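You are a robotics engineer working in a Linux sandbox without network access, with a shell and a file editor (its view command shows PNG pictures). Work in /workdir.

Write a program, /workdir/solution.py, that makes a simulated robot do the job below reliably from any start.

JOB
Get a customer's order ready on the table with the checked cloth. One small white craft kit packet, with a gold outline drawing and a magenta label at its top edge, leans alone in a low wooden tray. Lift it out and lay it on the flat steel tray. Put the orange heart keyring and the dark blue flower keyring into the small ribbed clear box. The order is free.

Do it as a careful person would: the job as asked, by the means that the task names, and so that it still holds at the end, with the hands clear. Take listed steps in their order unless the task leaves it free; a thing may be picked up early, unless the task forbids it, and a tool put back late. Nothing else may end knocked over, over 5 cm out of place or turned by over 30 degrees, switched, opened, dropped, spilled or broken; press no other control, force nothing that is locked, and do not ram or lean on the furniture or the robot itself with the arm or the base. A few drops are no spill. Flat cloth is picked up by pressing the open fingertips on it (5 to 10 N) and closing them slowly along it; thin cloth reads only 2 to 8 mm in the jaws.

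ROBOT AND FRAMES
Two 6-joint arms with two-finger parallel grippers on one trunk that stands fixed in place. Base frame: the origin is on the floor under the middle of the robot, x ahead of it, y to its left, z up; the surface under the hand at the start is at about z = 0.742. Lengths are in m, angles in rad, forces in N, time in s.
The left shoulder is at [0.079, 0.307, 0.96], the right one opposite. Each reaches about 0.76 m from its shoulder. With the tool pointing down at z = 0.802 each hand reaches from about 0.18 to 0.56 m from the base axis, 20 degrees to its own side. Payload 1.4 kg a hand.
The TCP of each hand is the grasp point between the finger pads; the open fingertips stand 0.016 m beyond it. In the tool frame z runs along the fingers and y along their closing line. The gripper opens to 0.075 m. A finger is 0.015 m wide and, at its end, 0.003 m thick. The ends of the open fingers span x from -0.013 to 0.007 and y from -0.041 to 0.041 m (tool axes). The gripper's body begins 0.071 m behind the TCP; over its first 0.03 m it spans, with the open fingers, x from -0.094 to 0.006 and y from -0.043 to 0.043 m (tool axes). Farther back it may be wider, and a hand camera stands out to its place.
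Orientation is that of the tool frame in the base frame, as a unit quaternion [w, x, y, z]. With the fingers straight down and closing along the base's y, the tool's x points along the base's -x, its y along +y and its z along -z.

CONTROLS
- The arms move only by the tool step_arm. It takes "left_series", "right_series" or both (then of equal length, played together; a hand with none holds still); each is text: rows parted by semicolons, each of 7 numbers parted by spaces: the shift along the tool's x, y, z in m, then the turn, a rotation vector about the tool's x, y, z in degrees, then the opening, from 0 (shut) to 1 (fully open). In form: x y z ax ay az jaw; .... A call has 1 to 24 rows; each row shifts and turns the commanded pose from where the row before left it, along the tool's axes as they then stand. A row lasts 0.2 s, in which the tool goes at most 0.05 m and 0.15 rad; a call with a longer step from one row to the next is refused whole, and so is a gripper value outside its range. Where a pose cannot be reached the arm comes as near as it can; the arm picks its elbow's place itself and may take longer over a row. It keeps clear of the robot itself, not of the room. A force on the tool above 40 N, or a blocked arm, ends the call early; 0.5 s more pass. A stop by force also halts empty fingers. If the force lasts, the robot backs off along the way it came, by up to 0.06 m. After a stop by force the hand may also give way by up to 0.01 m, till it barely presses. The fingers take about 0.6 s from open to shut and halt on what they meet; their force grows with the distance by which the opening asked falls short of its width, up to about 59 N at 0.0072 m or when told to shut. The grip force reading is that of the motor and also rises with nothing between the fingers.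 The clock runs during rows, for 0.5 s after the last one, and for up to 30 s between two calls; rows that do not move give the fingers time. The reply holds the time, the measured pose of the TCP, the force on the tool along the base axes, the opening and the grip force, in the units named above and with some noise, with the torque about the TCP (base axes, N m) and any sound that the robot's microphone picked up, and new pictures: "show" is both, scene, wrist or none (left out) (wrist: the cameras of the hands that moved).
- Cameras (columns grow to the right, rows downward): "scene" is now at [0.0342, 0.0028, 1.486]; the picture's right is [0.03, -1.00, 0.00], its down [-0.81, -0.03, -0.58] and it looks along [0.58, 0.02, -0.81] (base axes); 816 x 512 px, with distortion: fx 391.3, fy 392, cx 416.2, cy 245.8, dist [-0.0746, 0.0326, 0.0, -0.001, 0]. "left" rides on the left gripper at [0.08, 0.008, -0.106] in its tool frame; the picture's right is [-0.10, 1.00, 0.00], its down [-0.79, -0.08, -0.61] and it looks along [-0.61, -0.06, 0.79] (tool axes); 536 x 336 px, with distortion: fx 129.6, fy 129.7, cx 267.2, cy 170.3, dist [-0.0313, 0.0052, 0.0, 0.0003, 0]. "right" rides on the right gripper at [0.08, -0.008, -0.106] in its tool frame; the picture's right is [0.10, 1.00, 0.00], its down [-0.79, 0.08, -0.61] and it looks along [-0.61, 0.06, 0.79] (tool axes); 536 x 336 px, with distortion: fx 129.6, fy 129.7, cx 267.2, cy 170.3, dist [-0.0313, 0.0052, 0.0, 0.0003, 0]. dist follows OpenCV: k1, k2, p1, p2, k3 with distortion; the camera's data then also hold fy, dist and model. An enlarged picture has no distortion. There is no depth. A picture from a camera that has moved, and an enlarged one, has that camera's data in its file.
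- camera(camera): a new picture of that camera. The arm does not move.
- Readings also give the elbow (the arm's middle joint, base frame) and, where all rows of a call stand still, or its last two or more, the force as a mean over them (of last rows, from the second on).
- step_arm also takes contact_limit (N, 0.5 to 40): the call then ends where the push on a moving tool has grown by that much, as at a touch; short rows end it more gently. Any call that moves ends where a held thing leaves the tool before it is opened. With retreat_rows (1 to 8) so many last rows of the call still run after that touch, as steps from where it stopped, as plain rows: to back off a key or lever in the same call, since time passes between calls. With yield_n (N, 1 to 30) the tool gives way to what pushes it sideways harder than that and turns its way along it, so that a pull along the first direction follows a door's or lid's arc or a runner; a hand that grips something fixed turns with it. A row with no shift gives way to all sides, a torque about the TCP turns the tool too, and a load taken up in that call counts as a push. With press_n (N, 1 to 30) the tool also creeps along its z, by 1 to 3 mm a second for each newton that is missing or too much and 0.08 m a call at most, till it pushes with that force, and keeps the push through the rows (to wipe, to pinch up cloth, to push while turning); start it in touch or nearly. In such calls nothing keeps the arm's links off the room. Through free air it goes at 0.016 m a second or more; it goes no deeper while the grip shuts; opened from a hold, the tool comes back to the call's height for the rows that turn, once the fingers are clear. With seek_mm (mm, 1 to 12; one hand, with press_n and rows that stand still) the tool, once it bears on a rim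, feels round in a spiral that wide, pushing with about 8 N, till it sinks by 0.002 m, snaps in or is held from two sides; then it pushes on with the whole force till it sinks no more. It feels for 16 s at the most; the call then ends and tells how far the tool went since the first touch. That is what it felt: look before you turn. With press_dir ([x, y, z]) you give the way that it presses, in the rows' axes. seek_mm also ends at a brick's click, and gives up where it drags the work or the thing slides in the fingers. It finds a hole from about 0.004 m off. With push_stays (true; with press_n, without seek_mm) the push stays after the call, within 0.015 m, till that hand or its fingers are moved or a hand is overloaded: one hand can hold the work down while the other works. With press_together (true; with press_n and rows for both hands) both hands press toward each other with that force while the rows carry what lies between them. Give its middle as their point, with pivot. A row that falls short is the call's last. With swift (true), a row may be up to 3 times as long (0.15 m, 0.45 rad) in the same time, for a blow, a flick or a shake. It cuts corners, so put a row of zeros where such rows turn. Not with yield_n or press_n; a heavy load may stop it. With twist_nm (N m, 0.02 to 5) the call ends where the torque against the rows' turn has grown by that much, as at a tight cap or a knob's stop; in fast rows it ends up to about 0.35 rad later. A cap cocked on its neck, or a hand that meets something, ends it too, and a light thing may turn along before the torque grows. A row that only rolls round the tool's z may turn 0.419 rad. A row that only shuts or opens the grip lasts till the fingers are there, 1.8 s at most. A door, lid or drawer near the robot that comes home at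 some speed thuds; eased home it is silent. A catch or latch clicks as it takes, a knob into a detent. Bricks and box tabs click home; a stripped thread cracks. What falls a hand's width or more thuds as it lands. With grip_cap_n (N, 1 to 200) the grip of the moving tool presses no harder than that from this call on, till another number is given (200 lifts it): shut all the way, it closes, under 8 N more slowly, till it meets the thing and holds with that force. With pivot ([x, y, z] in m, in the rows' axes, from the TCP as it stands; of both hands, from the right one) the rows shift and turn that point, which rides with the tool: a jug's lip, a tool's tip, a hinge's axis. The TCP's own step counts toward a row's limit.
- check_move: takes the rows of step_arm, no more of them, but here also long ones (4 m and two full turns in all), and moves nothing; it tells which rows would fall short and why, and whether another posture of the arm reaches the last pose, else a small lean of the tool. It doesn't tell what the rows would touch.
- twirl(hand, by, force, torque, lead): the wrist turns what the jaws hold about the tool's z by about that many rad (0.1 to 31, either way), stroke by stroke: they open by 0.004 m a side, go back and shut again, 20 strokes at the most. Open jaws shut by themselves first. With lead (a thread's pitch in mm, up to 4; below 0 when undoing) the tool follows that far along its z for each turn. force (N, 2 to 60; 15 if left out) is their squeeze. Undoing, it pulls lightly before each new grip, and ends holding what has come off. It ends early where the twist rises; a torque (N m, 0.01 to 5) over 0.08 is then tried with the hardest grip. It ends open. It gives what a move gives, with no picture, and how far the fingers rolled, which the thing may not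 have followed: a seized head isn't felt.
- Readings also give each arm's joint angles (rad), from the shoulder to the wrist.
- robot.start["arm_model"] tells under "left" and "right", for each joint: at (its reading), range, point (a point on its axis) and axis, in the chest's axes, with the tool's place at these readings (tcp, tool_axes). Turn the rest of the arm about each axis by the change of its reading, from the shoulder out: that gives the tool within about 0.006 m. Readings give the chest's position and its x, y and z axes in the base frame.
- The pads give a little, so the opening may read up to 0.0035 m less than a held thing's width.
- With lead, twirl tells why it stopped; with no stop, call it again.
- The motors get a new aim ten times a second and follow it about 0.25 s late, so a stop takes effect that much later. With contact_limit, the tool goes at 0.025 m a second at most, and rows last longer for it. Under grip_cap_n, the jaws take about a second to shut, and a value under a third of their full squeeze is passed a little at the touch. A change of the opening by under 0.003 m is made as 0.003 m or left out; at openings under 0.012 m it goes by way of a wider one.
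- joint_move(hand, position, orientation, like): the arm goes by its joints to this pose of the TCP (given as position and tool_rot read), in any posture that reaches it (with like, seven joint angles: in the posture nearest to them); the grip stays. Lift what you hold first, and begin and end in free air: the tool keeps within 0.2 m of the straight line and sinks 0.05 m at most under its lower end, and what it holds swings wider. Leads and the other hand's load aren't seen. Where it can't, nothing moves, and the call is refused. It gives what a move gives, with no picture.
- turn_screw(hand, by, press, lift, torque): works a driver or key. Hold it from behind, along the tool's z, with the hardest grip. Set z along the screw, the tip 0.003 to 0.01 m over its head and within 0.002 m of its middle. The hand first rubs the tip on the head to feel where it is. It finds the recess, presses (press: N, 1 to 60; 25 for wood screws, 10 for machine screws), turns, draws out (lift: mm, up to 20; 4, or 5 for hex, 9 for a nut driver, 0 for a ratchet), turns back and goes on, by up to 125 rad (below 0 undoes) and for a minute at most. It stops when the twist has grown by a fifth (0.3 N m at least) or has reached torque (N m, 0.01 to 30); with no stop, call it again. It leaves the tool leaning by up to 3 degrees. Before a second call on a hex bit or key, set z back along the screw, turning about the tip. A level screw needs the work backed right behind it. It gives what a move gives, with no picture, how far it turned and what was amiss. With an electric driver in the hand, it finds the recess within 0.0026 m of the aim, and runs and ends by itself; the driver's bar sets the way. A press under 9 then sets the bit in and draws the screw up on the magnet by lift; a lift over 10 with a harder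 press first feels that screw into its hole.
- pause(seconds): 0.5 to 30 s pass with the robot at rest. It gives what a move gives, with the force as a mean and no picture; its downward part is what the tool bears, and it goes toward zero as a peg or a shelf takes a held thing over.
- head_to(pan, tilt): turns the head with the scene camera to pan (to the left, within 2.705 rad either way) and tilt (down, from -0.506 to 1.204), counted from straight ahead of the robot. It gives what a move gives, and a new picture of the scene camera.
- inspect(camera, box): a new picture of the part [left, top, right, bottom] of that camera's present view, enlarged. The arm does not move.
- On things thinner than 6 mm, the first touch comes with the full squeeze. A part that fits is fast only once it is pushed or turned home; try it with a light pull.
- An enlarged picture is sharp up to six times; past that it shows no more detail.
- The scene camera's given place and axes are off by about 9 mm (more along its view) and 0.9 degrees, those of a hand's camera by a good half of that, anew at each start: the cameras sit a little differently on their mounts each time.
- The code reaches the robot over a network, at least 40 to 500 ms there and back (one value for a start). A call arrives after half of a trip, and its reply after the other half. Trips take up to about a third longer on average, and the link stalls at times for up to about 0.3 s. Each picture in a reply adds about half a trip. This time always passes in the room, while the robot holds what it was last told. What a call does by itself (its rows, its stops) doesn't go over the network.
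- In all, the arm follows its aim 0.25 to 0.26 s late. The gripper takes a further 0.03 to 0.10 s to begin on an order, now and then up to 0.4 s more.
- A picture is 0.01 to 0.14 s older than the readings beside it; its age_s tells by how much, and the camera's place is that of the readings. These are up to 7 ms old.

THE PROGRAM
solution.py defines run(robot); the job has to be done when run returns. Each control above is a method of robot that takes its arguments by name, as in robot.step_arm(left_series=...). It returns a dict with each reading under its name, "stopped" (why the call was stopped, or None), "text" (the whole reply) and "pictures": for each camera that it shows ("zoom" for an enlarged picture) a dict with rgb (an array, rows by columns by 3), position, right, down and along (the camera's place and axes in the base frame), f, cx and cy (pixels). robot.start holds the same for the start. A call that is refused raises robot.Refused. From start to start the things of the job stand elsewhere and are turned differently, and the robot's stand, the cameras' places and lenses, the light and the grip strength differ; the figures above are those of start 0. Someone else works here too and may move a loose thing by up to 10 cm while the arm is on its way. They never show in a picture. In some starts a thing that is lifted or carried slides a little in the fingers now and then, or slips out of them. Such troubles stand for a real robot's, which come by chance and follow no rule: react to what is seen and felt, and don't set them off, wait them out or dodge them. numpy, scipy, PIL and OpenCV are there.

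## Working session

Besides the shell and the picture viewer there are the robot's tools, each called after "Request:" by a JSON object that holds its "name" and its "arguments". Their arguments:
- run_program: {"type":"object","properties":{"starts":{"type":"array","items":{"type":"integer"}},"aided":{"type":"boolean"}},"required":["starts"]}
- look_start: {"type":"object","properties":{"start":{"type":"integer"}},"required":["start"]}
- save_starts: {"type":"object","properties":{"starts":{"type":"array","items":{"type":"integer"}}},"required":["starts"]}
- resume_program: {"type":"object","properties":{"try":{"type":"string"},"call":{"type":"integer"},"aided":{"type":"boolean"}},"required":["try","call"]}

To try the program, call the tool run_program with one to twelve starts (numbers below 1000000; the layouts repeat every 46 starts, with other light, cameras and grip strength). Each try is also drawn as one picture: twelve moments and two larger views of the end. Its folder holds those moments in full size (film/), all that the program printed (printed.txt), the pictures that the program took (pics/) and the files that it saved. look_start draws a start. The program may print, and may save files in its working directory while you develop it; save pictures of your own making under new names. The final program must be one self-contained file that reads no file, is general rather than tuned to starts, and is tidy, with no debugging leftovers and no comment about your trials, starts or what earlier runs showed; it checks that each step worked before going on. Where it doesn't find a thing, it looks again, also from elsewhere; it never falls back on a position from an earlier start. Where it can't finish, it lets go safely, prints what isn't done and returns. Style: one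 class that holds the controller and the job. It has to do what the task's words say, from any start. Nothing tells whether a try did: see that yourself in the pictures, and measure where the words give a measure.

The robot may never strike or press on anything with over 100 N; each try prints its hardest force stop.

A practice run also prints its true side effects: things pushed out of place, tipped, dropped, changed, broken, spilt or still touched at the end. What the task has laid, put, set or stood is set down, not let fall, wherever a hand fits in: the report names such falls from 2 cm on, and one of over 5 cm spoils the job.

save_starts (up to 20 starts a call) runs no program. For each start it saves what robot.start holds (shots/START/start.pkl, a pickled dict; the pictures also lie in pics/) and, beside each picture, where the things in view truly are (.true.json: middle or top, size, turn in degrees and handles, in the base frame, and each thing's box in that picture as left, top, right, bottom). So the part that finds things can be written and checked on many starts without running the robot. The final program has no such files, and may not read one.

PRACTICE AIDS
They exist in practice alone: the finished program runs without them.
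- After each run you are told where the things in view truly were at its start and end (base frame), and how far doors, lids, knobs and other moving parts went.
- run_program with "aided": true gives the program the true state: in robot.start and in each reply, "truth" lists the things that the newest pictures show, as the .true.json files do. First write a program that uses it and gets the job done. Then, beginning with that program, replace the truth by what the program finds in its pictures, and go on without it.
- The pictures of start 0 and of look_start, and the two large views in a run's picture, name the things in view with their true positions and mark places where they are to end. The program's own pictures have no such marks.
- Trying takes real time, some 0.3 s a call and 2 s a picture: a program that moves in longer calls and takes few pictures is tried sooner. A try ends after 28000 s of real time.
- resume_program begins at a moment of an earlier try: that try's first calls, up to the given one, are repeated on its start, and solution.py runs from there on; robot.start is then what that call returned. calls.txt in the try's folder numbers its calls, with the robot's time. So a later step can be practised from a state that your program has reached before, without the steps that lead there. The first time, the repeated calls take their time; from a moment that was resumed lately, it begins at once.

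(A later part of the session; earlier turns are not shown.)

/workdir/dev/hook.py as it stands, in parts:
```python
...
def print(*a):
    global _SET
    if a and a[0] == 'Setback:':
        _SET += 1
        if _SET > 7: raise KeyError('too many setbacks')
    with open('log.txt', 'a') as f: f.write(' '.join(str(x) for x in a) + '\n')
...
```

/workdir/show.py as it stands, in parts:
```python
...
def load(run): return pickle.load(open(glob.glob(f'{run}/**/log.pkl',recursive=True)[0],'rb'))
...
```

```bash
cd /workdir && cat src/a_geom.py src/b_find.py
```

```text
"""Gets an order ready: the leaning packet onto the steel tray, two keyrings into the clear box.

The checked cloth is the measuring grid: its lines give the true pose of every camera, and with
that the true pose of the right hand. Things are found in the pictures before every step.
"""
from collections import namedtuple
from contextlib import suppress

import cv2
import numpy as np
from scipy import ndimage
from scipy.optimize import least_squares
from scipy.spatial.transform import Rotation

TABLE = 0.742                      # height of the cloth
CHECK = 0.0461                     # spacing of its lines
TRAY = (0.150, 0.100, 0.018)       # half length, half width, height
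BOX = (0.0425, 0.0425, 0.050)
PACKET = (0.100, 0.1275, 0.007)    # half width, half length, thickness
TIP = 0.016                        # fingertips beyond the TCP
SPAN = 0.075                       # widest opening
DROP = 0.012                       # height over the table at which a keyring is let go in the box
JOINTS = [0, 1, 3, 4, 5, 6]        # the joints that move
SLACK = np.array([0.003, 0.010, 0.006, 0.004, 0.004, 0.004])   # by how much each trails its command
UP = np.array([0.0, 0.0, 1.0])

Pose = namedtuple("Pose", "p R")
View = namedtuple("View", "rgb p R K dist")
Arm = namedtuple("Arm", "at limits points axes tool")


# ---------------------------------------------------------------- geometry

def rot(vector):
    return Rotation.from_rotvec(vector).as_matrix()


def rotvec(matrix):
    return Rotation.from_matrix(matrix).as_rotvec()


def spin(angle):
    return rot(angle * UP)


def norm(vector):
    return float(np.linalg.norm(vector))


def wrap(value, period):
    return (value + period / 2) % period - period / 2


def chain(a, b):
    """Pose b, given in the frame of a, in the frame that a is given in."""
    return Pose(a.p + a.R @ b.p, a.R @ b.R)


def inverse(a):
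    return Pose(-a.R.T @ a.p, a.R.T)


def placed(pose, points):
    """Points, given in the frame of the pose, in the frame that the pose is given in."""
    return pose.p + np.asarray(points) @ pose.R.T


def shifted(pose, shift):
    return Pose(pose.p + shift, pose.R)


def blend(a, b, part):
    return Pose(a.p + part * (b.p - a.p), a.R @ rot(part * rotvec(a.R.T @ b.R)))


def pointing_down(yaw, lean):
    """Tool axes with the fingers down and their tips leaning out towards the heading yaw."""
    return spin(yaw) @ rot([0, -lean, 0]) @ np.diag([-1.0, 1.0, -1.0])


def grid_search(score, start, spans, steps):
    """The best of score(rows of parameters) on a grid about start, and its score."""
    axes = [s + np.arange(-round(w / d), round(w / d) + 1) * d for s, w, d in zip(start, spans, steps)]
    grid = np.stack(np.meshgrid(*axes, indexing="ij"), -1).reshape(-1, len(axes))
    values = np.concatenate([score(part) for part in np.array_split(grid, 1 + len(grid) // 200)])
    return grid[values >= values.max() - 1e-9].mean(0), values.max()


# ---------------------------------------------------------------- kinematics

def arm_of(start, hand):
    model, chest = start["arm_model"][hand], np.array(start["chest position"])
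    axes = np.array(model["axis"])[JOINTS]
    tool = Pose(chest + model["tcp"], Rotation.from_matrix(np.array(model["tool_axes"]).T).as_matrix())
    return Arm(np.array(model["at"])[JOINTS], np.array(model["range"])[JOINTS],
               chest + np.array(model["point"])[JOINTS], axes / np.linalg.norm(axes, axis=1)[:, None], tool)


def forward(arm, q):
    """The tool's pose at the joint angles q, and the Jacobian there."""
    R, t, points, axes = np.eye(3), np.zeros(3), [], []
    for point, axis, turn in zip(arm.points, arm.axes, rot(arm.axes * (q - arm.at)[:, None])):
        points.append(R @ point + t)
        axes.append(R @ axis)
        t, R = t + R @ (point - turn @ point), R @ turn
    pose = chain(Pose(t, R), arm.tool)
    return pose, np.r_[np.cross(axes, pose.p - np.array(points)).T, np.array(axes).T]


def solve(arm, goal, q):
    """Joint angles near q that reach the goal, their limits aside; None if it is too far."""
    weight = np.array([1, 1, 1, 0.2, 0.2, 0.2])
    for _ in range(40):
        pose, jacobian = forward(arm, q)
        error = weight * np.r_[goal.p - pose.p, rotvec(goal.R @ pose.R.T)]
        if norm(error) < 2e-5:
            return q
        J = weight[:, None] * jacobian
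        step = J.T @ np.linalg.solve(J @ J.T + 1e-5 * np.eye(6), error)
        q = q + step * min(1, 0.4 / np.abs(step).max())
    return None


def posture(arm, goal):
    """The joint angles for the goal that are farthest from their limits; None if it is too far."""
    middle = arm.limits.mean(1)
    found = [solve(arm, goal, np.array([0, 0.6, 1.6, 0.3, 1.57, roll])) for roll in (0, -1.6, 1.6)]
    return max((q if q is None else middle + wrap(q - middle, 2 * np.pi) for q in found), key=lambda q: leeway(arm, q))


def leeway(arm, q):
    """The least angle left to a joint's limit; a stretched elbow counts as such a limit."""
    if q is None:
        return -np.inf
    return min((q - arm.limits[:, 0]).min(), (arm.limits[:, 1] - q).min(), 0.3 * (q[2] - 0.55))


def true_tool(arm, errors, q):
    """The tool's true pose at the joint readings q.

    The errors are six offsets of the readings, the shift of the base against the cloth's grid,
    and the turn and shift of the hand's camera on its mount.
    """
    return shifted(forward(arm, q + errors[:6])[0], errors[6:9])


def true_camera(arm, errors, q, mount):
    return chain(true_tool(arm, errors, q), Pose(mount.p + errors[12:], rot(errors[9:12]) @ mount.R))


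def fit_errors(arm, mount, sightings, errors=None):
    """The errors that explain where the cloth showed the camera to be, at some joint readings.

    The cloth repeats itself, so a first fit goes by turns and heights alone; that tells the square.
    """
    spread = np.repeat([0.05, 0.01, 0.004, 0.01, 0.006], [6, 2, 1, 3, 3])

    def misses(x, weights):
        rows = []
        for q, seen in sightings:
            camera = true_camera(arm, x, q, mount)
            rows.append(np.r_[1000 * wrap(seen.p - camera.p, CHECK * np.array([1, 1, 9])),
                              170 * rotvec(seen.R @ camera.R.T)])
        return np.r_[(weights * np.array(rows)).ravel(), x / spread]

    weights = np.ones((len(sightings), 6))
    if errors is None:
        errors = least_squares(misses, np.zeros(15), args=(weights * [0, 0, 1, 1, 1, 1],), loss="soft_l1").x
        off = misses(errors, weights)[:-15].reshape(-1, 6)[:, :2] / 1000
        errors[6:8] = np.angle(np.exp(2j * np.pi * off / CHECK).sum(0)) * CHECK / (2 * np.pi)
    else:
        weights[-1] = 3
    return least_squares(misses, errors, args=(weights,), loss="soft_l1").x


# ---------------------------------------------------------------- cameras

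def view_of(picture):
    R = Rotation.from_matrix(np.c_[picture["right"], picture["down"], picture["along"]]).as_matrix()
    K = np.array([[picture["f"], 0, picture["cx"]], [0, picture.get("fy", picture["f"]), picture["cy"]], [0, 0, 1.0]])
    return View(picture["rgb"], np.array(picture["position"], float), R, K,
                np.array(picture.get("dist", np.zeros(5)), float))


def carried(view, motion):
    """The view with its camera moved by a rigid motion of the base frame."""
    return view._replace(**chain(motion, view)._asdict())


def project(view, points):
    local = (np.asarray(points, float) - view.p) @ view.R
    depth = np.maximum(local[..., 2], 1e-4)
    x, y = local[..., 0] / depth, local[..., 1] / depth
    k1, k2, p1, p2, _ = view.dist
    r2 = np.minimum(x * x + y * y, 9)
    gain = 1 + k1 * r2 + k2 * r2 * r2
    u = x * gain + 2 * p1 * x * y + p2 * (r2 + 2 * x * x)
    v = y * gain + 2 * p2 * x * y + p1 * (r2 + 2 * y * y)
    return np.stack([u * view.K[0, 0] + view.K[0, 2], v * view.K[1, 1] + view.K[1, 2]], -1)


def rays(view, pixels):
    flat = cv2.undistortPoints(np.asarray(pixels, float).reshape(-1, 1, 2), view.K, view.dist)[:, 0]
    return np.c_[flat, np.ones(len(flat))] @ view.R.T


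def at_height(origin, directions, z):
    return origin + directions * (z - origin[2]) / np.minimum(directions[..., 2:], -1e-6)


def sample(view, points):
    """The colours at a 2-D array of points in space, and which of them are in the picture."""
    pixels = np.clip(project(view, points), -1e4, 1e4).astype(np.float32)
    inside = ((pixels > 1) & (pixels < np.array(view.rgb.shape[1::-1]) - 2)).all(-1)
    colours = cv2.remap(view.rgb.astype(np.float32), pixels, None, cv2.INTER_LINEAR, borderMode=cv2.BORDER_REPLICATE)
    return colours, inside


def patch(centre, half, z, step=0.001):
    """A level square of points, rows along x and columns along y."""
    ticks = np.arange(-half, half + step / 2, step)
    x, y = np.meshgrid(centre[0] + ticks, centre[1] + ticks, indexing="ij")
    return np.stack([x, y, np.full(x.shape, z)], -1)


def whitened(view):
    """The view without its colour cast, for a picture that shows mostly the cloth."""
    cast = np.median(view.rgb.reshape(-1, 3), axis=0) + 1
    return view._replace(rgb=view.rgb * (cast.mean() / cast))


def hue_mask(rgb, low, high, saturation):
    hsv = cv2.cvtColor(np.asarray(rgb, np.float32) / 255, cv2.COLOR_RGB2HSV)
    return (hsv[..., 0] > low) & (hsv[..., 0] < high) & (hsv[..., 1] > saturation) & (hsv[..., 2] > 0.07)


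# ---------------------------------------------------------------- the cloth as a measuring grid

def cloth_strokes(view, centre, half):
    """Short straight pieces of the cloth's lines: the axis each keeps constant, and its two ends."""
    points = patch(centre, half, TABLE)
    colours, usable = sample(view, points)
    soft = cv2.GaussianBlur(colours, (0, 0), 4)
    usable &= np.ptp(soft, axis=2) < 0.3 * (soft.max(2) + 5)
    usable = ndimage.minimum_filter(usable, 9)
    families, ends = [], []
    for axis in (0, 1):
        grey, where, ok = (np.moveaxis(a, axis, 0) for a in (colours.mean(2), points, usable))
        fine, wide = ndimage.gaussian_filter(grey, (1.0, 2.0)), ndimage.gaussian_filter(grey, (1.8, 2.0))
        dim, bright = np.sort([np.roll(fine, 7, 0), np.roll(fine, -7, 0)], axis=0)
        line = ok & (wide < np.roll(wide, 1, 0)) & (wide <= np.roll(wide, -1, 0))
        line &= (fine < 0.8 * dim) & (dim > 0.7 * bright) & (dim > 18)
        line[:8] = line[-8:] = False
        i, j = np.nonzero(line)
        labels = cv2.connectedComponents(line.astype(np.uint8))[1][i, j]
        before, here, after = wide[i - 1, j], wide[i, j], wide[i + 1, j]
        found = where[i, j]
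        found[:, axis] += 0.0005 * (before - after) / (before - 2 * here + after + 1e-9)
        for label in np.nonzero(np.bincount(labels) >= 18)[0]:
            run = found[labels == label]
            run = run[np.argsort(run[:, 1 - axis])][2:-2]
            for piece in np.array_split(run, max(1, len(run) // 30)):
                along = piece[:, 1 - axis] - piece[:, 1 - axis].mean()
                fit = np.polyfit(along, piece[:, axis], 1)
                if abs(fit[0]) < 0.4 and np.std(piece[:, axis] - np.polyval(fit, along)) < 0.0006:
                    piece[:, axis] = np.polyval(fit, along)
                    families.append(axis)
                    ends.append(piece[[0, -1]])
    return np.array(families, int), np.array(ends).reshape(-1, 2, 3)


def squared_up(families, directions):
    """The turn of the camera that sets the strokes along the base's axes, and which strokes agree."""
    units = directions / np.linalg.norm(directions, axis=2, keepdims=True)
    normals = np.cross(units[:, 0], units[:, 1])
    length = np.linalg.norm(normals, axis=1)
    weight, turn = np.sqrt(length / np.median(length)), np.zeros(3)

    def slant(x):
        return (normals @ rot(x).T)[np.arange(len(families)), 1 - families] / length

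    for scale in (0.06, 0.02, 0.008):
        turn = least_squares(lambda x: np.r_[weight * slant(x), 0.02 * x], turn, loss="cauchy", f_scale=scale).x
    return rot(turn), np.abs(slant(turn)) < 0.03


def register(view, centre, half, phase=None, pivot=None):
    """The view with its camera where the cloth shows it to be, and the phase of the cloth's lines.

    A wrongly turned camera is taken to have turned about the pivot. None if too little cloth shows.
    """
    for _ in range(2):
        families, ends = cloth_strokes(view, centre, half)
        if np.bincount(families, minlength=2).min() < 6:
            return None
        turn, agree = squared_up(families, ends - view.p)
        families, ends = families[agree], ends[agree]
        if np.bincount(families, minlength=2).min() < 6:
            return None
        directions, index = (ends - view.p) @ turn.T, np.arange(len(families))
        p = view.p.copy() if pivot is None else pivot + turn @ (view.p - pivot)
        weight = 1 / np.maximum((directions ** 2).sum(2) / (p[2] - TABLE), 0.15)
        weight /= weight.max()

        def across(origin, towards):
            return at_height(origin, towards, TABLE)[index, :, families]

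        heights = p[2] + np.arange(-0.03, 0.0301, 0.0005)
        waves = np.array([(weight * np.exp(2j * np.pi * across(np.r_[p[:2], z], directions) / CHECK)).sum(1)
                          for z in heights]) @ np.eye(2)[families]
        best = np.abs(waves).sum(1).argmax()
        seen = np.angle(waves[best]) * CHECK / (2 * np.pi)
        phase = seen if phase is None else phase
        p = np.r_[p[:2] - wrap(seen - phase, CHECK), heights[best]]

        def misses(x):
            off = across(p + x[3:], directions @ rot(x[:3]).T) - phase[families][:, None]
            return (1000 * weight * wrap(off, CHECK)).ravel()

        fit = least_squares(misses, np.zeros(6), loss="cauchy", f_scale=0.4, x_scale=[1, 1, 1, 0.2, 0.2, 0.2])
        view, pivot = view._replace(p=p + fit.x[3:], R=rot(fit.x[:3]) @ turn @ view.R), None
    return (view, phase) if np.mean(np.abs(fit.fun / weight.ravel()) < 1.5) > 0.8 else None


# ---------------------------------------------------------------- the tray and the box

def line_depths(view, phase, centre, half):
    """Points on the cloth's lines and how bright each is beside its borders: 0 black, 1 not there."""
    points, ratios = [], []
    for axis in (0, 1):
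        lines = np.arange(np.ceil((centre[axis] - half - phase[axis]) / CHECK),
                          (centre[axis] + half - phase[axis]) / CHECK) * CHECK + phase[axis]
        along = centre[1 - axis] + np.arange(-half, half, 0.0015)
        along = along[np.abs(wrap(along - phase[1 - axis], CHECK)) > 0.003]
        spots = np.full((len(lines) * len(along), 1, 3), TABLE)
        spots[:, 0, axis], spots[:, 0, 1 - axis] = np.repeat(lines, len(along)), np.tile(along, len(lines))
        across = np.array([-6, -5, -1, -0.5, 0, 0.5, 1, 5, 6])[:, None] * np.eye(3)[axis] / 1000
        colours, inside = sample(view, spots + across)
        grey = colours.mean(2)
        border = np.minimum(grey[:, :2].mean(1), grey[:, -2:].mean(1))
        points.append(spots[inside.all(1), 0])
        ratios.append(((grey[:, 2:-2].min(1) + 1) / (border + 1))[inside.all(1)])
    return np.concatenate(points), np.concatenate(ratios)


def outside(places, size, camera, points):
    """How far the sight lines to points on the table pass outside a block at each (x, y, yaw)."""
    half_ray = (camera - points)[:, :2] * size[2] / (camera[2] - TABLE) / 2
    cos, sin = np.cos(places[:, 2:]), np.sin(places[:, 2:])
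    dx, dy = points[:, 0] + half_ray[:, 0] - places[:, :1], points[:, 1] + half_ray[:, 1] - places[:, 1:2]
    x, y = cos * dx + sin * dy, cos * dy - sin * dx
    rx, ry = cos * half_ray[:, 0] + sin * half_ray[:, 1], cos * half_ray[:, 1] - sin * half_ray[:, 0]
    sideways = (np.abs(x * ry - y * rx) - size[0] * np.abs(ry) - size[1] * np.abs(rx)) / (np.hypot(rx, ry) + 1e-9)
    return np.maximum(np.maximum(np.abs(x) - size[0] - np.abs(rx), np.abs(y) - size[1] - np.abs(ry)), sideways)


def block_score(size, camera, points, within, around, band):
    """Scores places of a block by the marks of the points that it hides and of those next to it."""
    def score(places):
        gap = outside(places, size, camera, points)
        hidden = np.clip(0.5 - gap / 0.002, 0, 1)
        return hidden @ within + ((1 - hidden) * np.clip(1 - gap / band, 0, 1)) @ around
    return score


def find_tray(view, phase, centre, reach, known=None):
    """The steel tray as (x, y, yaw): the block of its size at which the cloth's lines end.

    A known place is kept if it fits nearly as well, since the packet may hide some of the tray's sides.
    """
    points, ratios = line_depths(view, phase, centre, reach + 0.2)
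    clear = ratios < 0.5
    spots, ends = points[clear], points[np.abs(np.convolve(clear, np.repeat([1, -1], 5), "same")) == 5]

    def score(places, band=0.005, every=1):
        on_border = np.clip(1 - np.abs(outside(places, TRAY, view.p, ends)) / band, 0, 1)
        return on_border.sum(1) - 0.1 * every * (outside(places, TRAY, view.p, spots[::every]) < -band).sum(1)

    place, _ = grid_search(lambda places: score(places, 0.012, 4), [*centre[:2], 0],
                           [reach, reach, 0.5], [0.007, 0.007, 0.07])
    place, best = grid_search(score, place, [0.009, 0.009, 0.06], [0.001, 0.001, 0.01])
    if known is not None and (best < 8 or score(known[None])[0] > 0.5 * best):
        return known
    snug = block_score(TRAY, view.p, spots, -np.ones(len(spots)), np.ones(len(spots)), 0.010)
    return grid_search(snug, place, [0.008, 0.006, 0.02], [0.002, 0.002, 0.01])[0] if best >= 8 else None


def find_box(view, phase, centre, reach):
    """The clear box as (x, y, yaw): the block of its size through which the cloth's lines look pale."""
    points, ratios = line_depths(view, phase, centre, reach + 0.16)
    clear, pale = ratios < 0.5, (ratios >= 0.5) & (ratios < 0.93)
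    within, around = np.select([clear, pale], [-2.0, 1.0], 0.2), 1.0 * clear
    rough = block_score(BOX, view.p, points[::4], within[::4], around[::4], 0.02)
    place, _ = grid_search(rough, [*centre[:2], 0], [reach, reach, 0.6], [0.008, 0.008, 0.3])
    fine = block_score(BOX, view.p, points, within, around, 0.008)
    place, _ = grid_search(fine, place, [0.009, 0.009, 0.78], [0.003, 0.003, 0.098])
    place, _ = grid_search(fine, place, [0.004, 0.004, 0.1], [0.001, 0.001, 0.02])
    gap = outside(place[None], BOX, view.p, points)[0]
    hidden, beside = gap < -0.002, (gap > 0.002) & (gap < 0.015)
    if hidden.sum() < 60 or beside.sum() < 30:
        return None
    return place if clear[hidden].mean() < 0.1 and pale[hidden].mean() > 0.3 and clear[beside].mean() > 0.4 else None


# ---------------------------------------------------------------- the keyrings

Charm = namedtuple("Charm", "name hue saturations outline symmetry ring grips")
RING = 0.0105   # radius of a key ring
ROUND = np.linspace(0, 2 * np.pi, 120, endpoint=False)


def centred(outline):
    moments = cv2.moments(outline.astype(np.float32))
    return outline - np.array([moments["m10"], moments["m01"]]) / moments["m00"]


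# Outlines lie about their centroids, with the ring on the x axis. A grip is the direction in which
# the jaws close (degrees), how far to the left of the centroid they do, the width there and a rating.
HEART = Charm("orange heart keyring", (8, 34), (0.6, 0.48, 0.36),
              centred(0.001375 * np.c_[13 * np.cos(ROUND) - 5 * np.cos(2 * ROUND) - 2 * np.cos(3 * ROUND)
                                       - np.cos(4 * ROUND), 16 * np.sin(ROUND) ** 3]),
              1, 0.0275, [(90, -0.004, 0.043, 0.15), (48, 0, 0.038, 0), (132, 0, 0.038, 0)])
FLOWER = Charm("dark blue flower keyring", (205, 250), (0.45, 0.33, 0.22),
               (0.0172 + 0.0032 * np.cos(5 * (ROUND + np.pi / 2)))[:, None] * np.c_[np.cos(ROUND), np.sin(ROUND)],
               5, 0.0275, [(90, 0, 0.039, 0.05), (54, 0, 0.039, 0), (126, 0, 0.039, 0)])


def ring_direction(view, charm, middle):
    """The direction from a keyring's middle in which the edges in the picture run most nearly round a ring."""
    angles = ROUND[:, None, None] + np.linspace(-2.1, 2.1, 45)[:, None]
    radii = RING + np.arange(-6, 7) * 0.0005
    x = middle[0] + charm.ring * np.cos(ROUND)[:, None, None] + radii * np.cos(angles)
    y = middle[1] + charm.ring * np.sin(ROUND)[:, None, None] + radii * np.sin(angles)
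    points = np.stack([x, y, np.full(x.shape, TABLE + 0.003)], -1).reshape(-1, len(radii), 3)
    grey = ndimage.gaussian_filter(np.log(sample(view, points)[0].mean(2).reshape(x.shape) + 10), (0, 0.5, 1))
    along, across = ((slope ** 2).mean(2) for slope in np.gradient(grey, 1, 0.5, axis=(1, 2)))
    return ROUND[((across - along) / (across + along + 1e-4)).mean(1).argmax()]


def find_charm(view, charm, centre, half):
    """A keyring that lies flat, as (x, y, yaw of its ring); None unless nearly all of its outline shows."""
    area = 1e6 * cv2.contourArea(charm.outline.astype(np.float32))
    points = patch(centre, half, TABLE + 0.004)
    colours, inside = sample(whitened(view), points)
    blobs = []
    for saturation in charm.saturations:
        labels = ndimage.label(ndimage.binary_opening(hue_mask(colours, *charm.hue, saturation) & inside))[0]
        blobs += [labels == k for k, size in enumerate(np.bincount(labels.ravel())) if 0.75 * area < size < 1.7 * area]
    best, place = 0.72, None
    for blob in blobs:
        pixel = np.array(ndimage.center_of_mass(blob))
        for yaw in np.arange(0, 2 * np.pi / charm.symmetry, 0.04):
            shape = np.zeros(blob.shape, np.uint8)
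            corners = (pixel + 1040 * charm.outline @ spin(yaw)[:2, :2].T)[:, ::-1]
            cv2.fillPoly(shape, [np.round(16 * corners).astype(np.int32)], 1, shift=4)
            overlap = np.count_nonzero(shape & blob) / np.count_nonzero(shape | blob)
            if overlap > best:
                best, place = overlap, np.r_[points[blob].mean(0)[:2], yaw]
    if place is not None and charm.symmetry > 1:
        place[2] = ring_direction(view, charm, place)
    return place


def squares_off(views, places):
    """By how many squares of the cloth the views must be shifted to show the keyrings at their places."""
    votes = []
    for view in views:
        for charm in (HEART, FLOWER):
            seen = find_charm(view, charm, places[charm.name], 0.08) if charm.name in places else None
            if seen is not None and norm(wrap((places[charm.name] - seen)[:2], CHECK)) < 0.008:
                votes.append((places[charm.name] - seen)[:2] / CHECK)
    return np.round(np.median(votes, axis=0)) if votes else np.zeros(2)


def shows_in_box(view, charm, box):
    """Whether a good part of the keyring's colour shows on the floor of the box."""
    points = patch((0, 0), BOX[0] - 0.004, TABLE + 0.01) @ spin(box[2]).T + np.r_[box[:2], 0]
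    colours, inside = sample(whitened(view), points)
    return np.count_nonzero(hue_mask(colours, *charm.hue, charm.saturations[-1]) & inside) > 300


# ---------------------------------------------------------------- the packet
# Its frame lies in the middle of its face: x across it, y down from the top edge, z out of the face.

LABEL = np.array([[0.0335, -0.1275, 0], [0.1186, -0.1275, 0], [0.1186, -0.072, 0], [0.0335, -0.072, 0]])
BORDER = np.array([[-0.0667, -0.0717, 0], [0.0667, -0.0717, 0], [0.0667, 0.0879, 0], [-0.0667, 0.0879, 0]])


def side_points(corners, count):
    """Points along the sides of a quadrangle, and the outward direction at each."""
    sides = np.roll(corners, -1, 0) - corners
    points = corners[:, None] + np.linspace(0.06, 0.94, count)[:, None] * sides[:, None]
    outward = np.cross(sides, UP) / np.linalg.norm(sides, axis=1)[:, None]
    return points.reshape(-1, 3), np.repeat(outward, count, 0)


def track_packet(view, pose, ties=None):
    """Draws a guess of the packet's pose onto its label and gold border; also the share of each found.

    ties(pose) gives further misses, in mm, from what the packet is known to rest on.
    """
    (label, label_out), (border, border_out) = side_points(LABEL, 12), side_points(BORDER, 28)
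    points, outward = np.r_[label, border], np.r_[label_out, border_out]
    on_label = np.arange(len(points)) < len(label)
    for width in (0.012, 0.006, 0.003, 0.002):
        here, beside, ahead = (project(view, placed(pose, points + 0.001 * way))
                               for way in (0, outward, np.cross(outward, UP)))
        along, across = ahead - here, beside - here
        scale = np.abs(along[:, 0] * across[:, 1] - along[:, 1] * across[:, 0]) / np.linalg.norm(along, axis=1)
        stretch = np.clip(0.8 * view.K[0, 0] * 0.001 / norm(pose.p - view.p) / (scale + 1e-9), 1, 4)
        offsets = stretch[:, None] * np.arange(-width - 0.002, width + 0.0021, 0.00025)
        local = points[:, None] + offsets[..., None] * outward[:, None]
        colours, inside = sample(view, placed(pose, local))
        red, green, blue = np.moveaxis(ndimage.gaussian_filter1d(colours, 1.5, axis=1), 2, 0)
        total = red + green + blue + 20
        magenta, gold = (np.minimum(red, blue) - green) / total, (red - blue) / total
        edge = np.where(magenta[:, 4:-12] - magenta[:, 12:-4] > 0.04, magenta[:, 6:-10] - magenta[:, 10:-6], 0)
        ridge = gold[:, 8:-8] - np.maximum(gold[:, :-16], gold[:, 16:])
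        strength = np.where(on_label[:, None], edge, ridge) * inside.all(1)[:, None]
        found = strength.max(1) > 0.012
        if found.sum() < 20:
            return pose, 0.0, 0.0
        sight = (placed(pose, local[np.arange(len(points)), 8 + strength.argmax(1)]) - view.p)[found]

        def misses(x):
            R, p = rot(x[:3]) @ pose.R, pose.p + x[3:]
            origin, direction = (view.p - p) @ R, sight @ R
            on_face = origin - direction * origin[2] / direction[:, 2:]
            off = 1000 * ((on_face - points[found]) * outward[found]).sum(1) / stretch[found]
            limit = 150 * width
            return np.r_[limit * np.sign(off) * np.sqrt(np.log1p((off / limit) ** 2)), 3 * x[:3], 20 * x[3:],
                         ties(Pose(p, R)) if ties else []]

        fit = least_squares(misses, np.zeros(6), x_scale=[1, 1, 1, 0.1, 0.1, 0.1], max_nfev=30)
        pose = Pose(pose.p + fit.x[3:], rot(fit.x[:3]) @ pose.R)
    found[found] = np.abs(fit.fun[:found.sum()]) < 0.43
    return pose, found[on_label].mean(), found[~on_label].mean()


def label_outlines(view):
    """Convex outlines of the largest magenta areas in the picture."""
    mask = hue_mask(cv2.GaussianBlur(view.rgb, (0, 0), 1), 295, 343, 0.42).astype(np.uint8)
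    contours = cv2.findContours(mask, cv2.RETR_EXTERNAL, cv2.CHAIN_APPROX_NONE)[0]
    hulls = sorted((cv2.convexHull(c) for c in contours), key=cv2.contourArea, reverse=True)
    return [hull for hull in hulls[:6] if cv2.contourArea(hull) > 60]


def find_packet(view, guesses=(), ties=None):
    """The packet's pose, from the guesses and from every way that a magenta area can be its label."""
    guesses = list(guesses)
    for hull in label_outlines(view)[:3]:
        corners = cv2.approxPolyDP(hull, 0.03 * cv2.arcLength(hull, True), True)[::-1, 0].astype(float)
        for turn in range(4 if len(corners) == 4 else 0):
            _, turns, shifts, errors = cv2.solvePnPGeneric(LABEL, np.roll(corners, turn, 0), view.K, view.dist,
                                                           flags=cv2.SOLVEPNP_IPPE)
            guesses += [chain(view, Pose(t.ravel(), rot(r.ravel()))) for r, t in zip(turns, shifts)]
    facing = [g for g in guesses if g.R[:, 2] @ (view.p - g.p) > 0 and TABLE - 0.1 < g.p[2] < TABLE + 0.4]
    fits = [fit for fit in (track_packet(view, g, ties) for g in facing)
            if fit[1] > 0.4 and fit[2] > (0.2 if ties else 0.4)]
    return track_packet(view, max(fits, key=lambda fit: fit[1] + 2 * fit[2])[0], ties)[0] if fits else None
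```

```bash
cd /workdir && sed -n 245,275p src/c_job.py; cat src/b2_plan.py; cat lib.py; cat dev/hook.py; ls runs | tail -30
```

```text
    def loose_charms(self, view, box):
        """The places of the keyrings that the view shows on the cloth."""
        places = {charm.name: find_charm(view, charm, self.site + SMALL_THINGS, 0.26) for charm in (HEART, FLOWER)}
        return {name: place for name, place in places.items()
                if place is not None and gap_to(box, BOX, [lying(place).p]) > 0}

    def see_small_things(self):
        self.park("right")
        view = self.scene_look(self.site + SMALL_THINGS, [0.2, 0.24, 0.01])
        box = find_box(view, self.phase, self.site + SMALL_THINGS, 0.18)
        if box is None:
            raise RuntimeError("the clear box isn't in sight")
        return box, self.loose_charms(view, box)

    def reach_merit(self, pose, opening, blocks):
        """Rates a pose on the table by the ease of reaching it and by the room about the hand."""
        points = placed(pose, hand_points(opening))
        room = sum(min(gap_to(*block, points), 0.012) for block in blocks)
        return 60 * room + ease_merit(min(self.ease("right", pose), self.ease("right", shifted(pose, 0.08 * UP))))

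    def choose_pinch(self, charm, place, blocks):
        return max(pinches(charm), key=lambda pinch: pinch[2] + self.reach_merit(
            chain(lying(place), pinch[0]), pinch[1] + BERTH, blocks))[:2]

    def drag_charm(self, charm, place, blocks):
        """Draws a keyring away from what it lies next to, with the shut fingertips on top of it."""
        outline = placed(lying(place), charm_points(charm))
        way = max((spin(angle) @ [0.03, 0, 0] for angle in ROUND[::8]),
                  key=lambda way: min(gap_to(*block, outline + way) for block in blocks))
        touch = max(touches(lying(place).p + 0.007 * UP), key=lambda pose: self.reach_merit(pose, 0, blocks))

# ---------------------------------------------------------------- room for the hand

LEANS = np.radians([2, 12, 22, 32, 40])


def hand_points(opening):
    """Points on the outside of a gripper, in its tool frame."""
    depth = np.linspace(0, 0.072, 13)
    back = np.interp(depth, [0, 0.02, 0.04, 0.06, 0.072], [-0.005, -0.023, -0.041, -0.064, -0.094])
    thick = np.interp(depth, [0, 0.02, 0.04, 0.06, 0.072], [0.003, 0.007, 0.012, 0.019, 0.024])
    fingers = [[x, side * (opening / 2 + t), TIP - d] for d, b, t in zip(depth, back, thick)
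               for x in np.linspace(0.007, b, 4) for side in (1, -1)]
    rail = [[x, y, -0.063] for x in np.linspace(-0.094, 0.007, 5) for y in np.linspace(-0.05, 0.05, 5)]
    camera = [[0.085 + x, y, -0.115 + z] for x in (-0.018, 0.018) for y in (-0.026, 0.026) for z in (-0.018, 0.018)]
    return np.array(fingers + rail + camera)


def lying(place, z=TABLE):
    """The pose of a thing that lies at (x, y, yaw)."""
    return Pose(np.r_[place[:2], z], spin(place[2]))


def gap_to(place, size, points):
    """The least distance of the points from a block that stands on the table; below 0 inside it."""
    excess = np.abs(placed(inverse(lying(place)), points)) - size
    return (np.linalg.norm(np.maximum(excess, 0), axis=1) + np.minimum(excess.max(1), 0)).min()


def ease_merit(ease):
    """Rates the leeway of the joints: none is bad, and more than 0.15 rad is no better."""
    return 5 * min(ease, 0.15) + 40 * min(ease - 0.02, 0)


def charm_points(charm):
    """The outline of a keyring with its ring, in its own frame."""
    ring = [charm.ring, 0] + RING * np.c_[np.cos(ROUND), np.sin(ROUND)]
    flat = np.r_[charm.outline[::5], ring[::15]]
    return np.c_[flat, np.full(len(flat), 0.0035)]


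def pinches(charm):
    """Ways to take a keyring off the table: the tool's pose in its frame, its width there, a rating."""
    for closing, aside, width, rating in charm.grips:
        middle = spin(np.radians(closing)) @ [0, aside, 0]
        for heading in np.radians([closing - 90, closing + 90]):
            for lean in LEANS:
                R = pointing_down(heading, lean)
                ahead, behind = min(0.0045 / np.tan(lean), 0.012 * np.cos(lean)), 0.0045 * np.tan(lean)
                corner = middle + spin(heading) @ [(behind - ahead) / 2, 0, 0]
                yield hung(corner, [0.007, 0, TIP], R), width, rating - 3 * (lean - 0.25) ** 2


def touches(point):
    """Ways to set the fingertips down on a point."""
    return [hung(point, [0.007, 0, TIP], pointing_down(heading, lean)) for heading in ROUND[::10] for lean in LEANS[1:]]


def drops(load, opening):
    """Ways to hold a load (points in the tool frame) low in the box: the tool's pose in it, and the room left."""
    points = np.r_[load, hand_points(opening)]
    for heading in np.arange(4) * np.pi / 2:
        for lean in LEANS:
            R = pointing_down(heading, lean)
            local = points @ R.T
            bottom = local[:, 2].min()
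            inside = local[local[:, 2] - bottom < BOX[2] - DROP + 0.004, :2]
            middle = (inside.max(0) + inside.min(0)) / 2
            yield Pose(np.r_[-middle, DROP - bottom], R), BOX[0] - 0.002 - np.ptp(inside, axis=0).max() / 2


def packet_axes(heading, slope):
    """The packet's axes when it runs from its top edge towards the heading, downhill by the slope."""
    return spin(heading - np.pi / 2) @ rot([-slope, 0, 0])


def packet_angles(pose):
    """The heading and the slope of a packet."""
    x, y, z = pose.R[:, 1]
    return np.arctan2(y, x), -np.arcsin(z)


def hung(point, local, R):
    """The pose with the axes R whose own point local lies at the given point."""
    return Pose(point - R @ local, R)
for _f in ('a_geom','b_find','b2_plan','c_job'): exec(open('/workdir/src/%s.py'%_f).read())
import time,pickle
from show import load
from mont import mont
np.set_printoptions(precision=1,suppress=True,linewidth=220)
def truths(es): return {t['name']:t for e in es for t in (e['truth'] or []) if t['centre'][2]<.9 or 'bird' in t['name']}
def motion(a,b): return chain(Pose(b.p,b.R),inverse(a))


# ======== dev hook
import pickle, sys, traceback
np.set_printoptions(precision=1, suppress=True, linewidth=220)
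_LOG = []; _SET = 0
def print(*a):
    global _SET
    if a and a[0] == 'Setback:':
        _SET += 1
        if _SET > 7: raise KeyError('too many setbacks')
    with open('log.txt', 'a') as f: f.write(' '.join(str(x) for x in a) + '\n')
def _where():
    f, names = sys._getframe(2), []
    while f:
        if f.f_code.co_name in vars(Order) and f.f_code.co_name not in ('call', 'fulfil', 'play', 'enlarged'): names.append(f.f_code.co_name)
        f = f.f_back
    return names
_call = Order.call
def _logged(self, control, **kw):
    r = _call(self, control, **kw); names = _where(); self.count = getattr(self, 'count', 0) + 1
    if control == 'step_arm':
        h = 'left' if 'left_series' in kw else 'right'; P = self.tool(h)
        print(self.count, '%.0fs' % r['time_s'], '<'.join(names[:3]), h[0], 1e3 * P.p, 'F', np.round(r[h + '_ft_force']), 'open %.1f %.0fN' % (1e3 * r[h + '_opening'], r[h + '_finger_force']), '',
              ' '.join(l for l in r['text'].split('\n') if not l.startswith(('time', 'left_', 'right_', 'chest', 'head', 'right joints', 'left joints', 'truth', 'stops so far')))[:200])
    if r.get('pictures'):
        _LOG.append(dict(tag=getattr(self, 'tag', None) or ([n for n in names if n not in ('scene_look', 'hand_look')] or ['?'])[0], n=self.count, r={k: v for k, v in self.reading.items() if k not in ('pictures', 'truth')}, pics=r['pictures'], truth=r.get('truth'),
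                         state=dict(errors={k: v.copy() for k, v in self.errors.items()}, phase=self.phase, tray=self.tray, correction=None if self.correction is None else tuple(self.correction))))
        self.truth = {**getattr(self, 'truth', {}), **{t['name']: t for t in r.get('truth') or [] if t['centre'][2] < .9 or 'small batik' in t['name']}}
    return r
Order.call = _logged
def _note(self, tag):
    self.tag = tag; P = self.tool('right')
    self.scene_look(P.p + .07 * P.R[:, 2], [.17, .17, .03]) if tag != 'end' else self.scene_look(lying(self.tray).p - [0, .04, 0], [.2, .38, .03]); self.tag = None
    t = self.truth.get('bird small batik kit')
    if t: print('   NOTE', tag, 1e3 * np.array(t['centre']), t['yaw'], t.get('tilt'))
Order.note = _note
def _wrap(name, show):
    old = globals()[name]
    def new(*a, **k):
        r = old(*a, **k); print('  ', name, 'None' if r is None else show(r, *a)); return r
    globals()[name] = new
_pl = lambda r, *a: np.r_[1e3 * r[:2], np.degrees(r[2])]
for _n in ('find_tray', 'find_box'): _wrap(_n, _pl)
_wrap('find_charm', lambda r, v, c, *a: c.name.split()[-2] + str(_pl(r)))
_wrap('squares_off', lambda r, *a: r)
_wrap('find_packet', lambda r, v, *a: '%s %s %s' % (1e3 * placed(r, [.009, 0, -.0035]), np.degrees(packet_angles(r)), np.round(100 * np.array(track_packet(v, r)[1:]))))
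def _fit(x, arm, mount, S, *a):
    res = np.array([1e3 * wrap(s.p - true_camera(arm, x, q, mount).p, CHECK) for q, s in S])
    return 'n%d dq %s base %s cam %s %s res %s last %s' % (len(S), np.degrees(x[:6]), 1e3 * x[6:9], np.degrees(x[9:12]), 1e3 * x[12:], np.abs(res).max(0), res[-1])
_wrap('fit_errors', _fit)
_settle = Order.settle
def _settled(self, hand, goal, *a, **k):
    _settle(self, hand, goal, *a, **k); P = self.tool(hand); print('   settled', 1e3 * (P.p - goal.p), np.degrees(rotvec(P.R @ goal.R.T)), 'q', np.round(np.degrees(self.joints(hand))))
Order.settle = _settled
_jf = Order.joints_for
def _jfl(self, hand, goal, near=None):
    q = _jf(self, hand, goal, near)
    if near is not None and leeway(self.arm[hand], q) < -0.0: print('   LEEWAY %.2f' % leeway(self.arm[hand], q), hand, '<'.join(_where()[1:4]), None if q is None else np.round(np.degrees(q)))
    return q
Order.joints_for = _jfl
_run = run
def run(robot):
    o = Order(robot)
    if 'k' not in MODE: o.stow = lambda charm: None
    if 'p' not in MODE: o.serve_packet = lambda: None
    try: o.fulfil(); o.note('end')
    except Exception: print(traceback.format_exc())
    finally: pickle.dump(_LOG, open('log.pkl', 'wb'))

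_wrap('shows_in_box', lambda r, *a: r)
021_start76
021_start78
021_start79
021_start80
021_start81
021_start99
022_start100
022_start101
022_start102
022_start103
022_start104
022_start115
022_start72
022_start92
022_start93
022_start94
022_start95
022_start97
023_start105
023_start106
023_start107
023_start108
023_start109
023_start110
023_start112
023_start113
023_start114
023_start117
023_start118
023_start119
```

```bash
cd /workdir && ls runs/023_start110 runs/023_start110/pics | head -60; cat runs/023_start110/printed.txt | head -30
```

```text
runs/023_start110:
calls.txt
film
film.png
log.pkl
log.txt
pics
printed.txt
solution.py

runs/023_start110/pics:
000_left.json
000_left.png
000_right.json
000_right.png
000_scene.json
000_scene.png
002_scene.json
002_scene.png
003_zoom.json
003_zoom.png
004_zoom.json
004_zoom.png
005_zoom.json
005_zoom.png
009_right.json
009_right.png
012_right.json
012_right.png
014_right.json
014_right.png
018_right.json
018_right.png
020_right.json
020_right.png
023_right.json
023_right.png
025_right.json
025_right.png
029_zoom.json
029_zoom.png
030_zoom.json
030_zoom.png
031_zoom.json
031_zoom.png
032_scene.json
032_scene.png
033_zoom.json
033_zoom.png
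034_zoom.json
034_zoom.png
035_scene.json
035_scene.png
036_zoom.json
036_zoom.png
037_zoom.json
037_zoom.png
038_scene.json
038_scene.png
039_zoom.json
```

```bash
cd /workdir && grep -v fit_errors runs/023_start110/log.txt | cut -c1-200 | head -70; cat > /tmp/a.py <<'E'
from lib import *
es=load('023_start110')
for e in es: print(e['n'],e['tag'],list(e['pics']))
E
PYTHONPATH=/workdir python3 /tmp/a.py; cat show.py mont.py
```

```text
1 4s follow<travel<park r [ 202.2 -519.8  979.9] F [-0.  2.  1.] open 75.0 0N  
   find_tray [507.  41.   0.]
   find_box [ 520.  -288.   -20.6]
   find_charm heart[ 382.4 -142.   185.6]
   find_charm flower[ 453.1 -108.7  318. ]
6 13s follow<travel<calibrate r [ 482.1 -331.2  931.9] F [-2.  0.  0.] open 75.0 0N  
7 17s follow<travel<calibrate r [446.1 -29.5 900.5] F [-2. -3.  2.] open 75.0 0N  
9 20s follow<travel<calibrate r [467.7 -77.9 922.8] F [2. 1. 1.] open 75.0 0N  
11 22s follow<travel<calibrate r [ 464.5 -157.9  900.3] F [1. 0. 2.] open 75.0 0N  
13 28s follow<travel<calibrate r [ 431.1 -172.1  875.2] F [-5. -2. -0.] open 75.0 0N  
14 29s follow<travel<calibrate r [ 425.9 -177.9  870.6] F [-8. -1. -0.] open 75.0 0N  
16 31s follow<travel<calibrate r [ 469.1 -238.2  879.9] F [7. 2. 0.] open 75.0 0N  
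18 34s follow<travel<calibrate r [ 464.2 -240.7  882.9] F [4. 0. 0.] open 75.0 0N  
20 36s follow<travel<calibrate r [ 427.1 -178.   873.1] F [-6. -2. -1.] open 75.0 0N  
   find_charm heart[ 382.8 -140.5  190.2]
   find_charm flower[ 453.6 -108.8  321. ]
   find_charm heart[ 384.  -142.8  187.9]
   find_charm flower[ 455.3 -109.4  324. ]
   find_charm heart[ 382.7 -142.2  185.6]
   find_charm flower[ 453.1 -109.6  321. ]
   find_charm heart[ 380.9 -142.8  187.9]
   find_charm flower[ 451.1 -109.6  324. ]
   find_charm None
   find_charm flower[ 453.8 -108.7  324. ]
   find_charm heart[ 382.6 -141.3  190.2]
   find_charm flower[ 453.9 -107.8  318. ]
   find_charm heart[ 380.5 -141.   185.6]
   find_charm flower[ 451.7 -108.   315. ]
   squares_off [-0.  0.]
22 43s follow<travel<park r [ 249.8 -506.2  965.2] F [-1.  2. -2.] open 75.0 0N  
23 44s follow<travel<park r [ 200.2 -521.4  979.4] F [ 2. -2.  0.] open 75.0 0N  
   find_box None
Setback: the clear box isn't in sight
   find_box None
Setback: the clear box isn't in sight
   find_box None
Setback: the clear box isn't in sight
   find_box None
Setback: the clear box isn't in sight
   find_box None
Setback: the clear box isn't in sight
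   find_box None
Setback: the clear box isn't in sight
   find_box None
Setback: the clear box isn't in sight
   find_box None
Traceback (most recent call last):
  File "solution.py", line 1189, in attempt
    step(*arguments)
    ~~~~^^^^^^^^^^^^
  File "solution.py", line 1016, in stow
    box, places = self.see_small_things()
                  ~~~~~~~~~~~~~~~~~~~~~^^
  File "solution.py", line 902, in see_small_things
    raise RuntimeError("the clear box isn't in sight")
RuntimeError: the clear box isn't in sight

During handling of the above exception, another exception occurred:

Traceback (most recent call last):
  File "solution.py", line 1277, in run
    try: o.fulfil(); o.note('end')
         ~~~~~~~~^^
  File "solution.py", line 1204, in fulfil
    undone = [name for name, task in tasks.items() if not self.attempt(*task)]
                                                          ~~~~~~~~~~~~^^^^^^^
  File "solution.py", line 1192, in attempt
    print("Setback:", setback)
    ~~~~~^^^^^^^^^^^^^^^^^^^^^
  File "solution.py", line 1221, in print
import sys,pickle,glob,cv2,numpy as np
from mont import mont
def load(run): return pickle.load(open(glob.glob(f'{run}/**/log.pkl',recursive=True)[0],'rb'))
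if __name__=='__main__':
    # show.py cols scale tags(comma) runs...
    ims=[];lab=[]
    for run in sys.argv[4:]:
        for e in load(run):
            if e['tag'] in sys.argv[3].split(',') or sys.argv[3]=='all':
                for c,p in e['pics'].items(): ims.append(p['rgb'][:,:,::-1].copy());lab.append(run.split('start')[-1]+' '+e['tag'])
    mont(ims,int(sys.argv[1]),'/tmp/m.png',float(sys.argv[2]),lab)
import sys,cv2,numpy as np
def mont(files,cols,out,scale=1.0,labels=None):
    ims=[cv2.imread(f) if isinstance(f,str) else f for f in files]
    h=max(i.shape[0] for i in ims); w=max(i.shape[1] for i in ims)
    rows=(len(ims)+cols-1)//cols
    M=np.zeros((rows*h,cols*w,3),np.uint8)
    for k,i in enumerate(ims):
        i=i.copy()
        if labels: cv2.putText(i,str(labels[k]),(5,20),0,0.7,(0,255,255),2)
        M[k//cols*h:k//cols*h+i.shape[0],k%cols*w:k%cols*w+i.shape[1]]=i
    if scale!=1: M=cv2.resize(M,None,fx=scale,fy=scale,interpolation=cv2.INTER_AREA if scale<1 else cv2.INTER_CUBIC)
    cv2.imwrite(out,M)
if __name__=='__main__':
    mont(sys.argv[4:],int(sys.argv[2]),sys.argv[1],float(sys.argv[3]),[f.split('/')[-1][:12] if 'shots' not in f else f.split('/')[1] for f in sys.argv[4:]])Traceback (most recent call last):
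  File "/tmp/a.py", line 1, in <module>
    from lib import *
  File "/workdir/lib.py", line 1, in <module>
    for _f in ('a_geom','b_find','b2_plan','c_job'): exec(open('/workdir/src/%s.py'%_f).read())
                                                     ~~~~^^^^^^^^^^^^^^^^^^^^^^^^^^^^^^^^^^^^^^
  File "<string>", line 9, in <module>
ModuleNotFoundError: No module named 'cv2'
```

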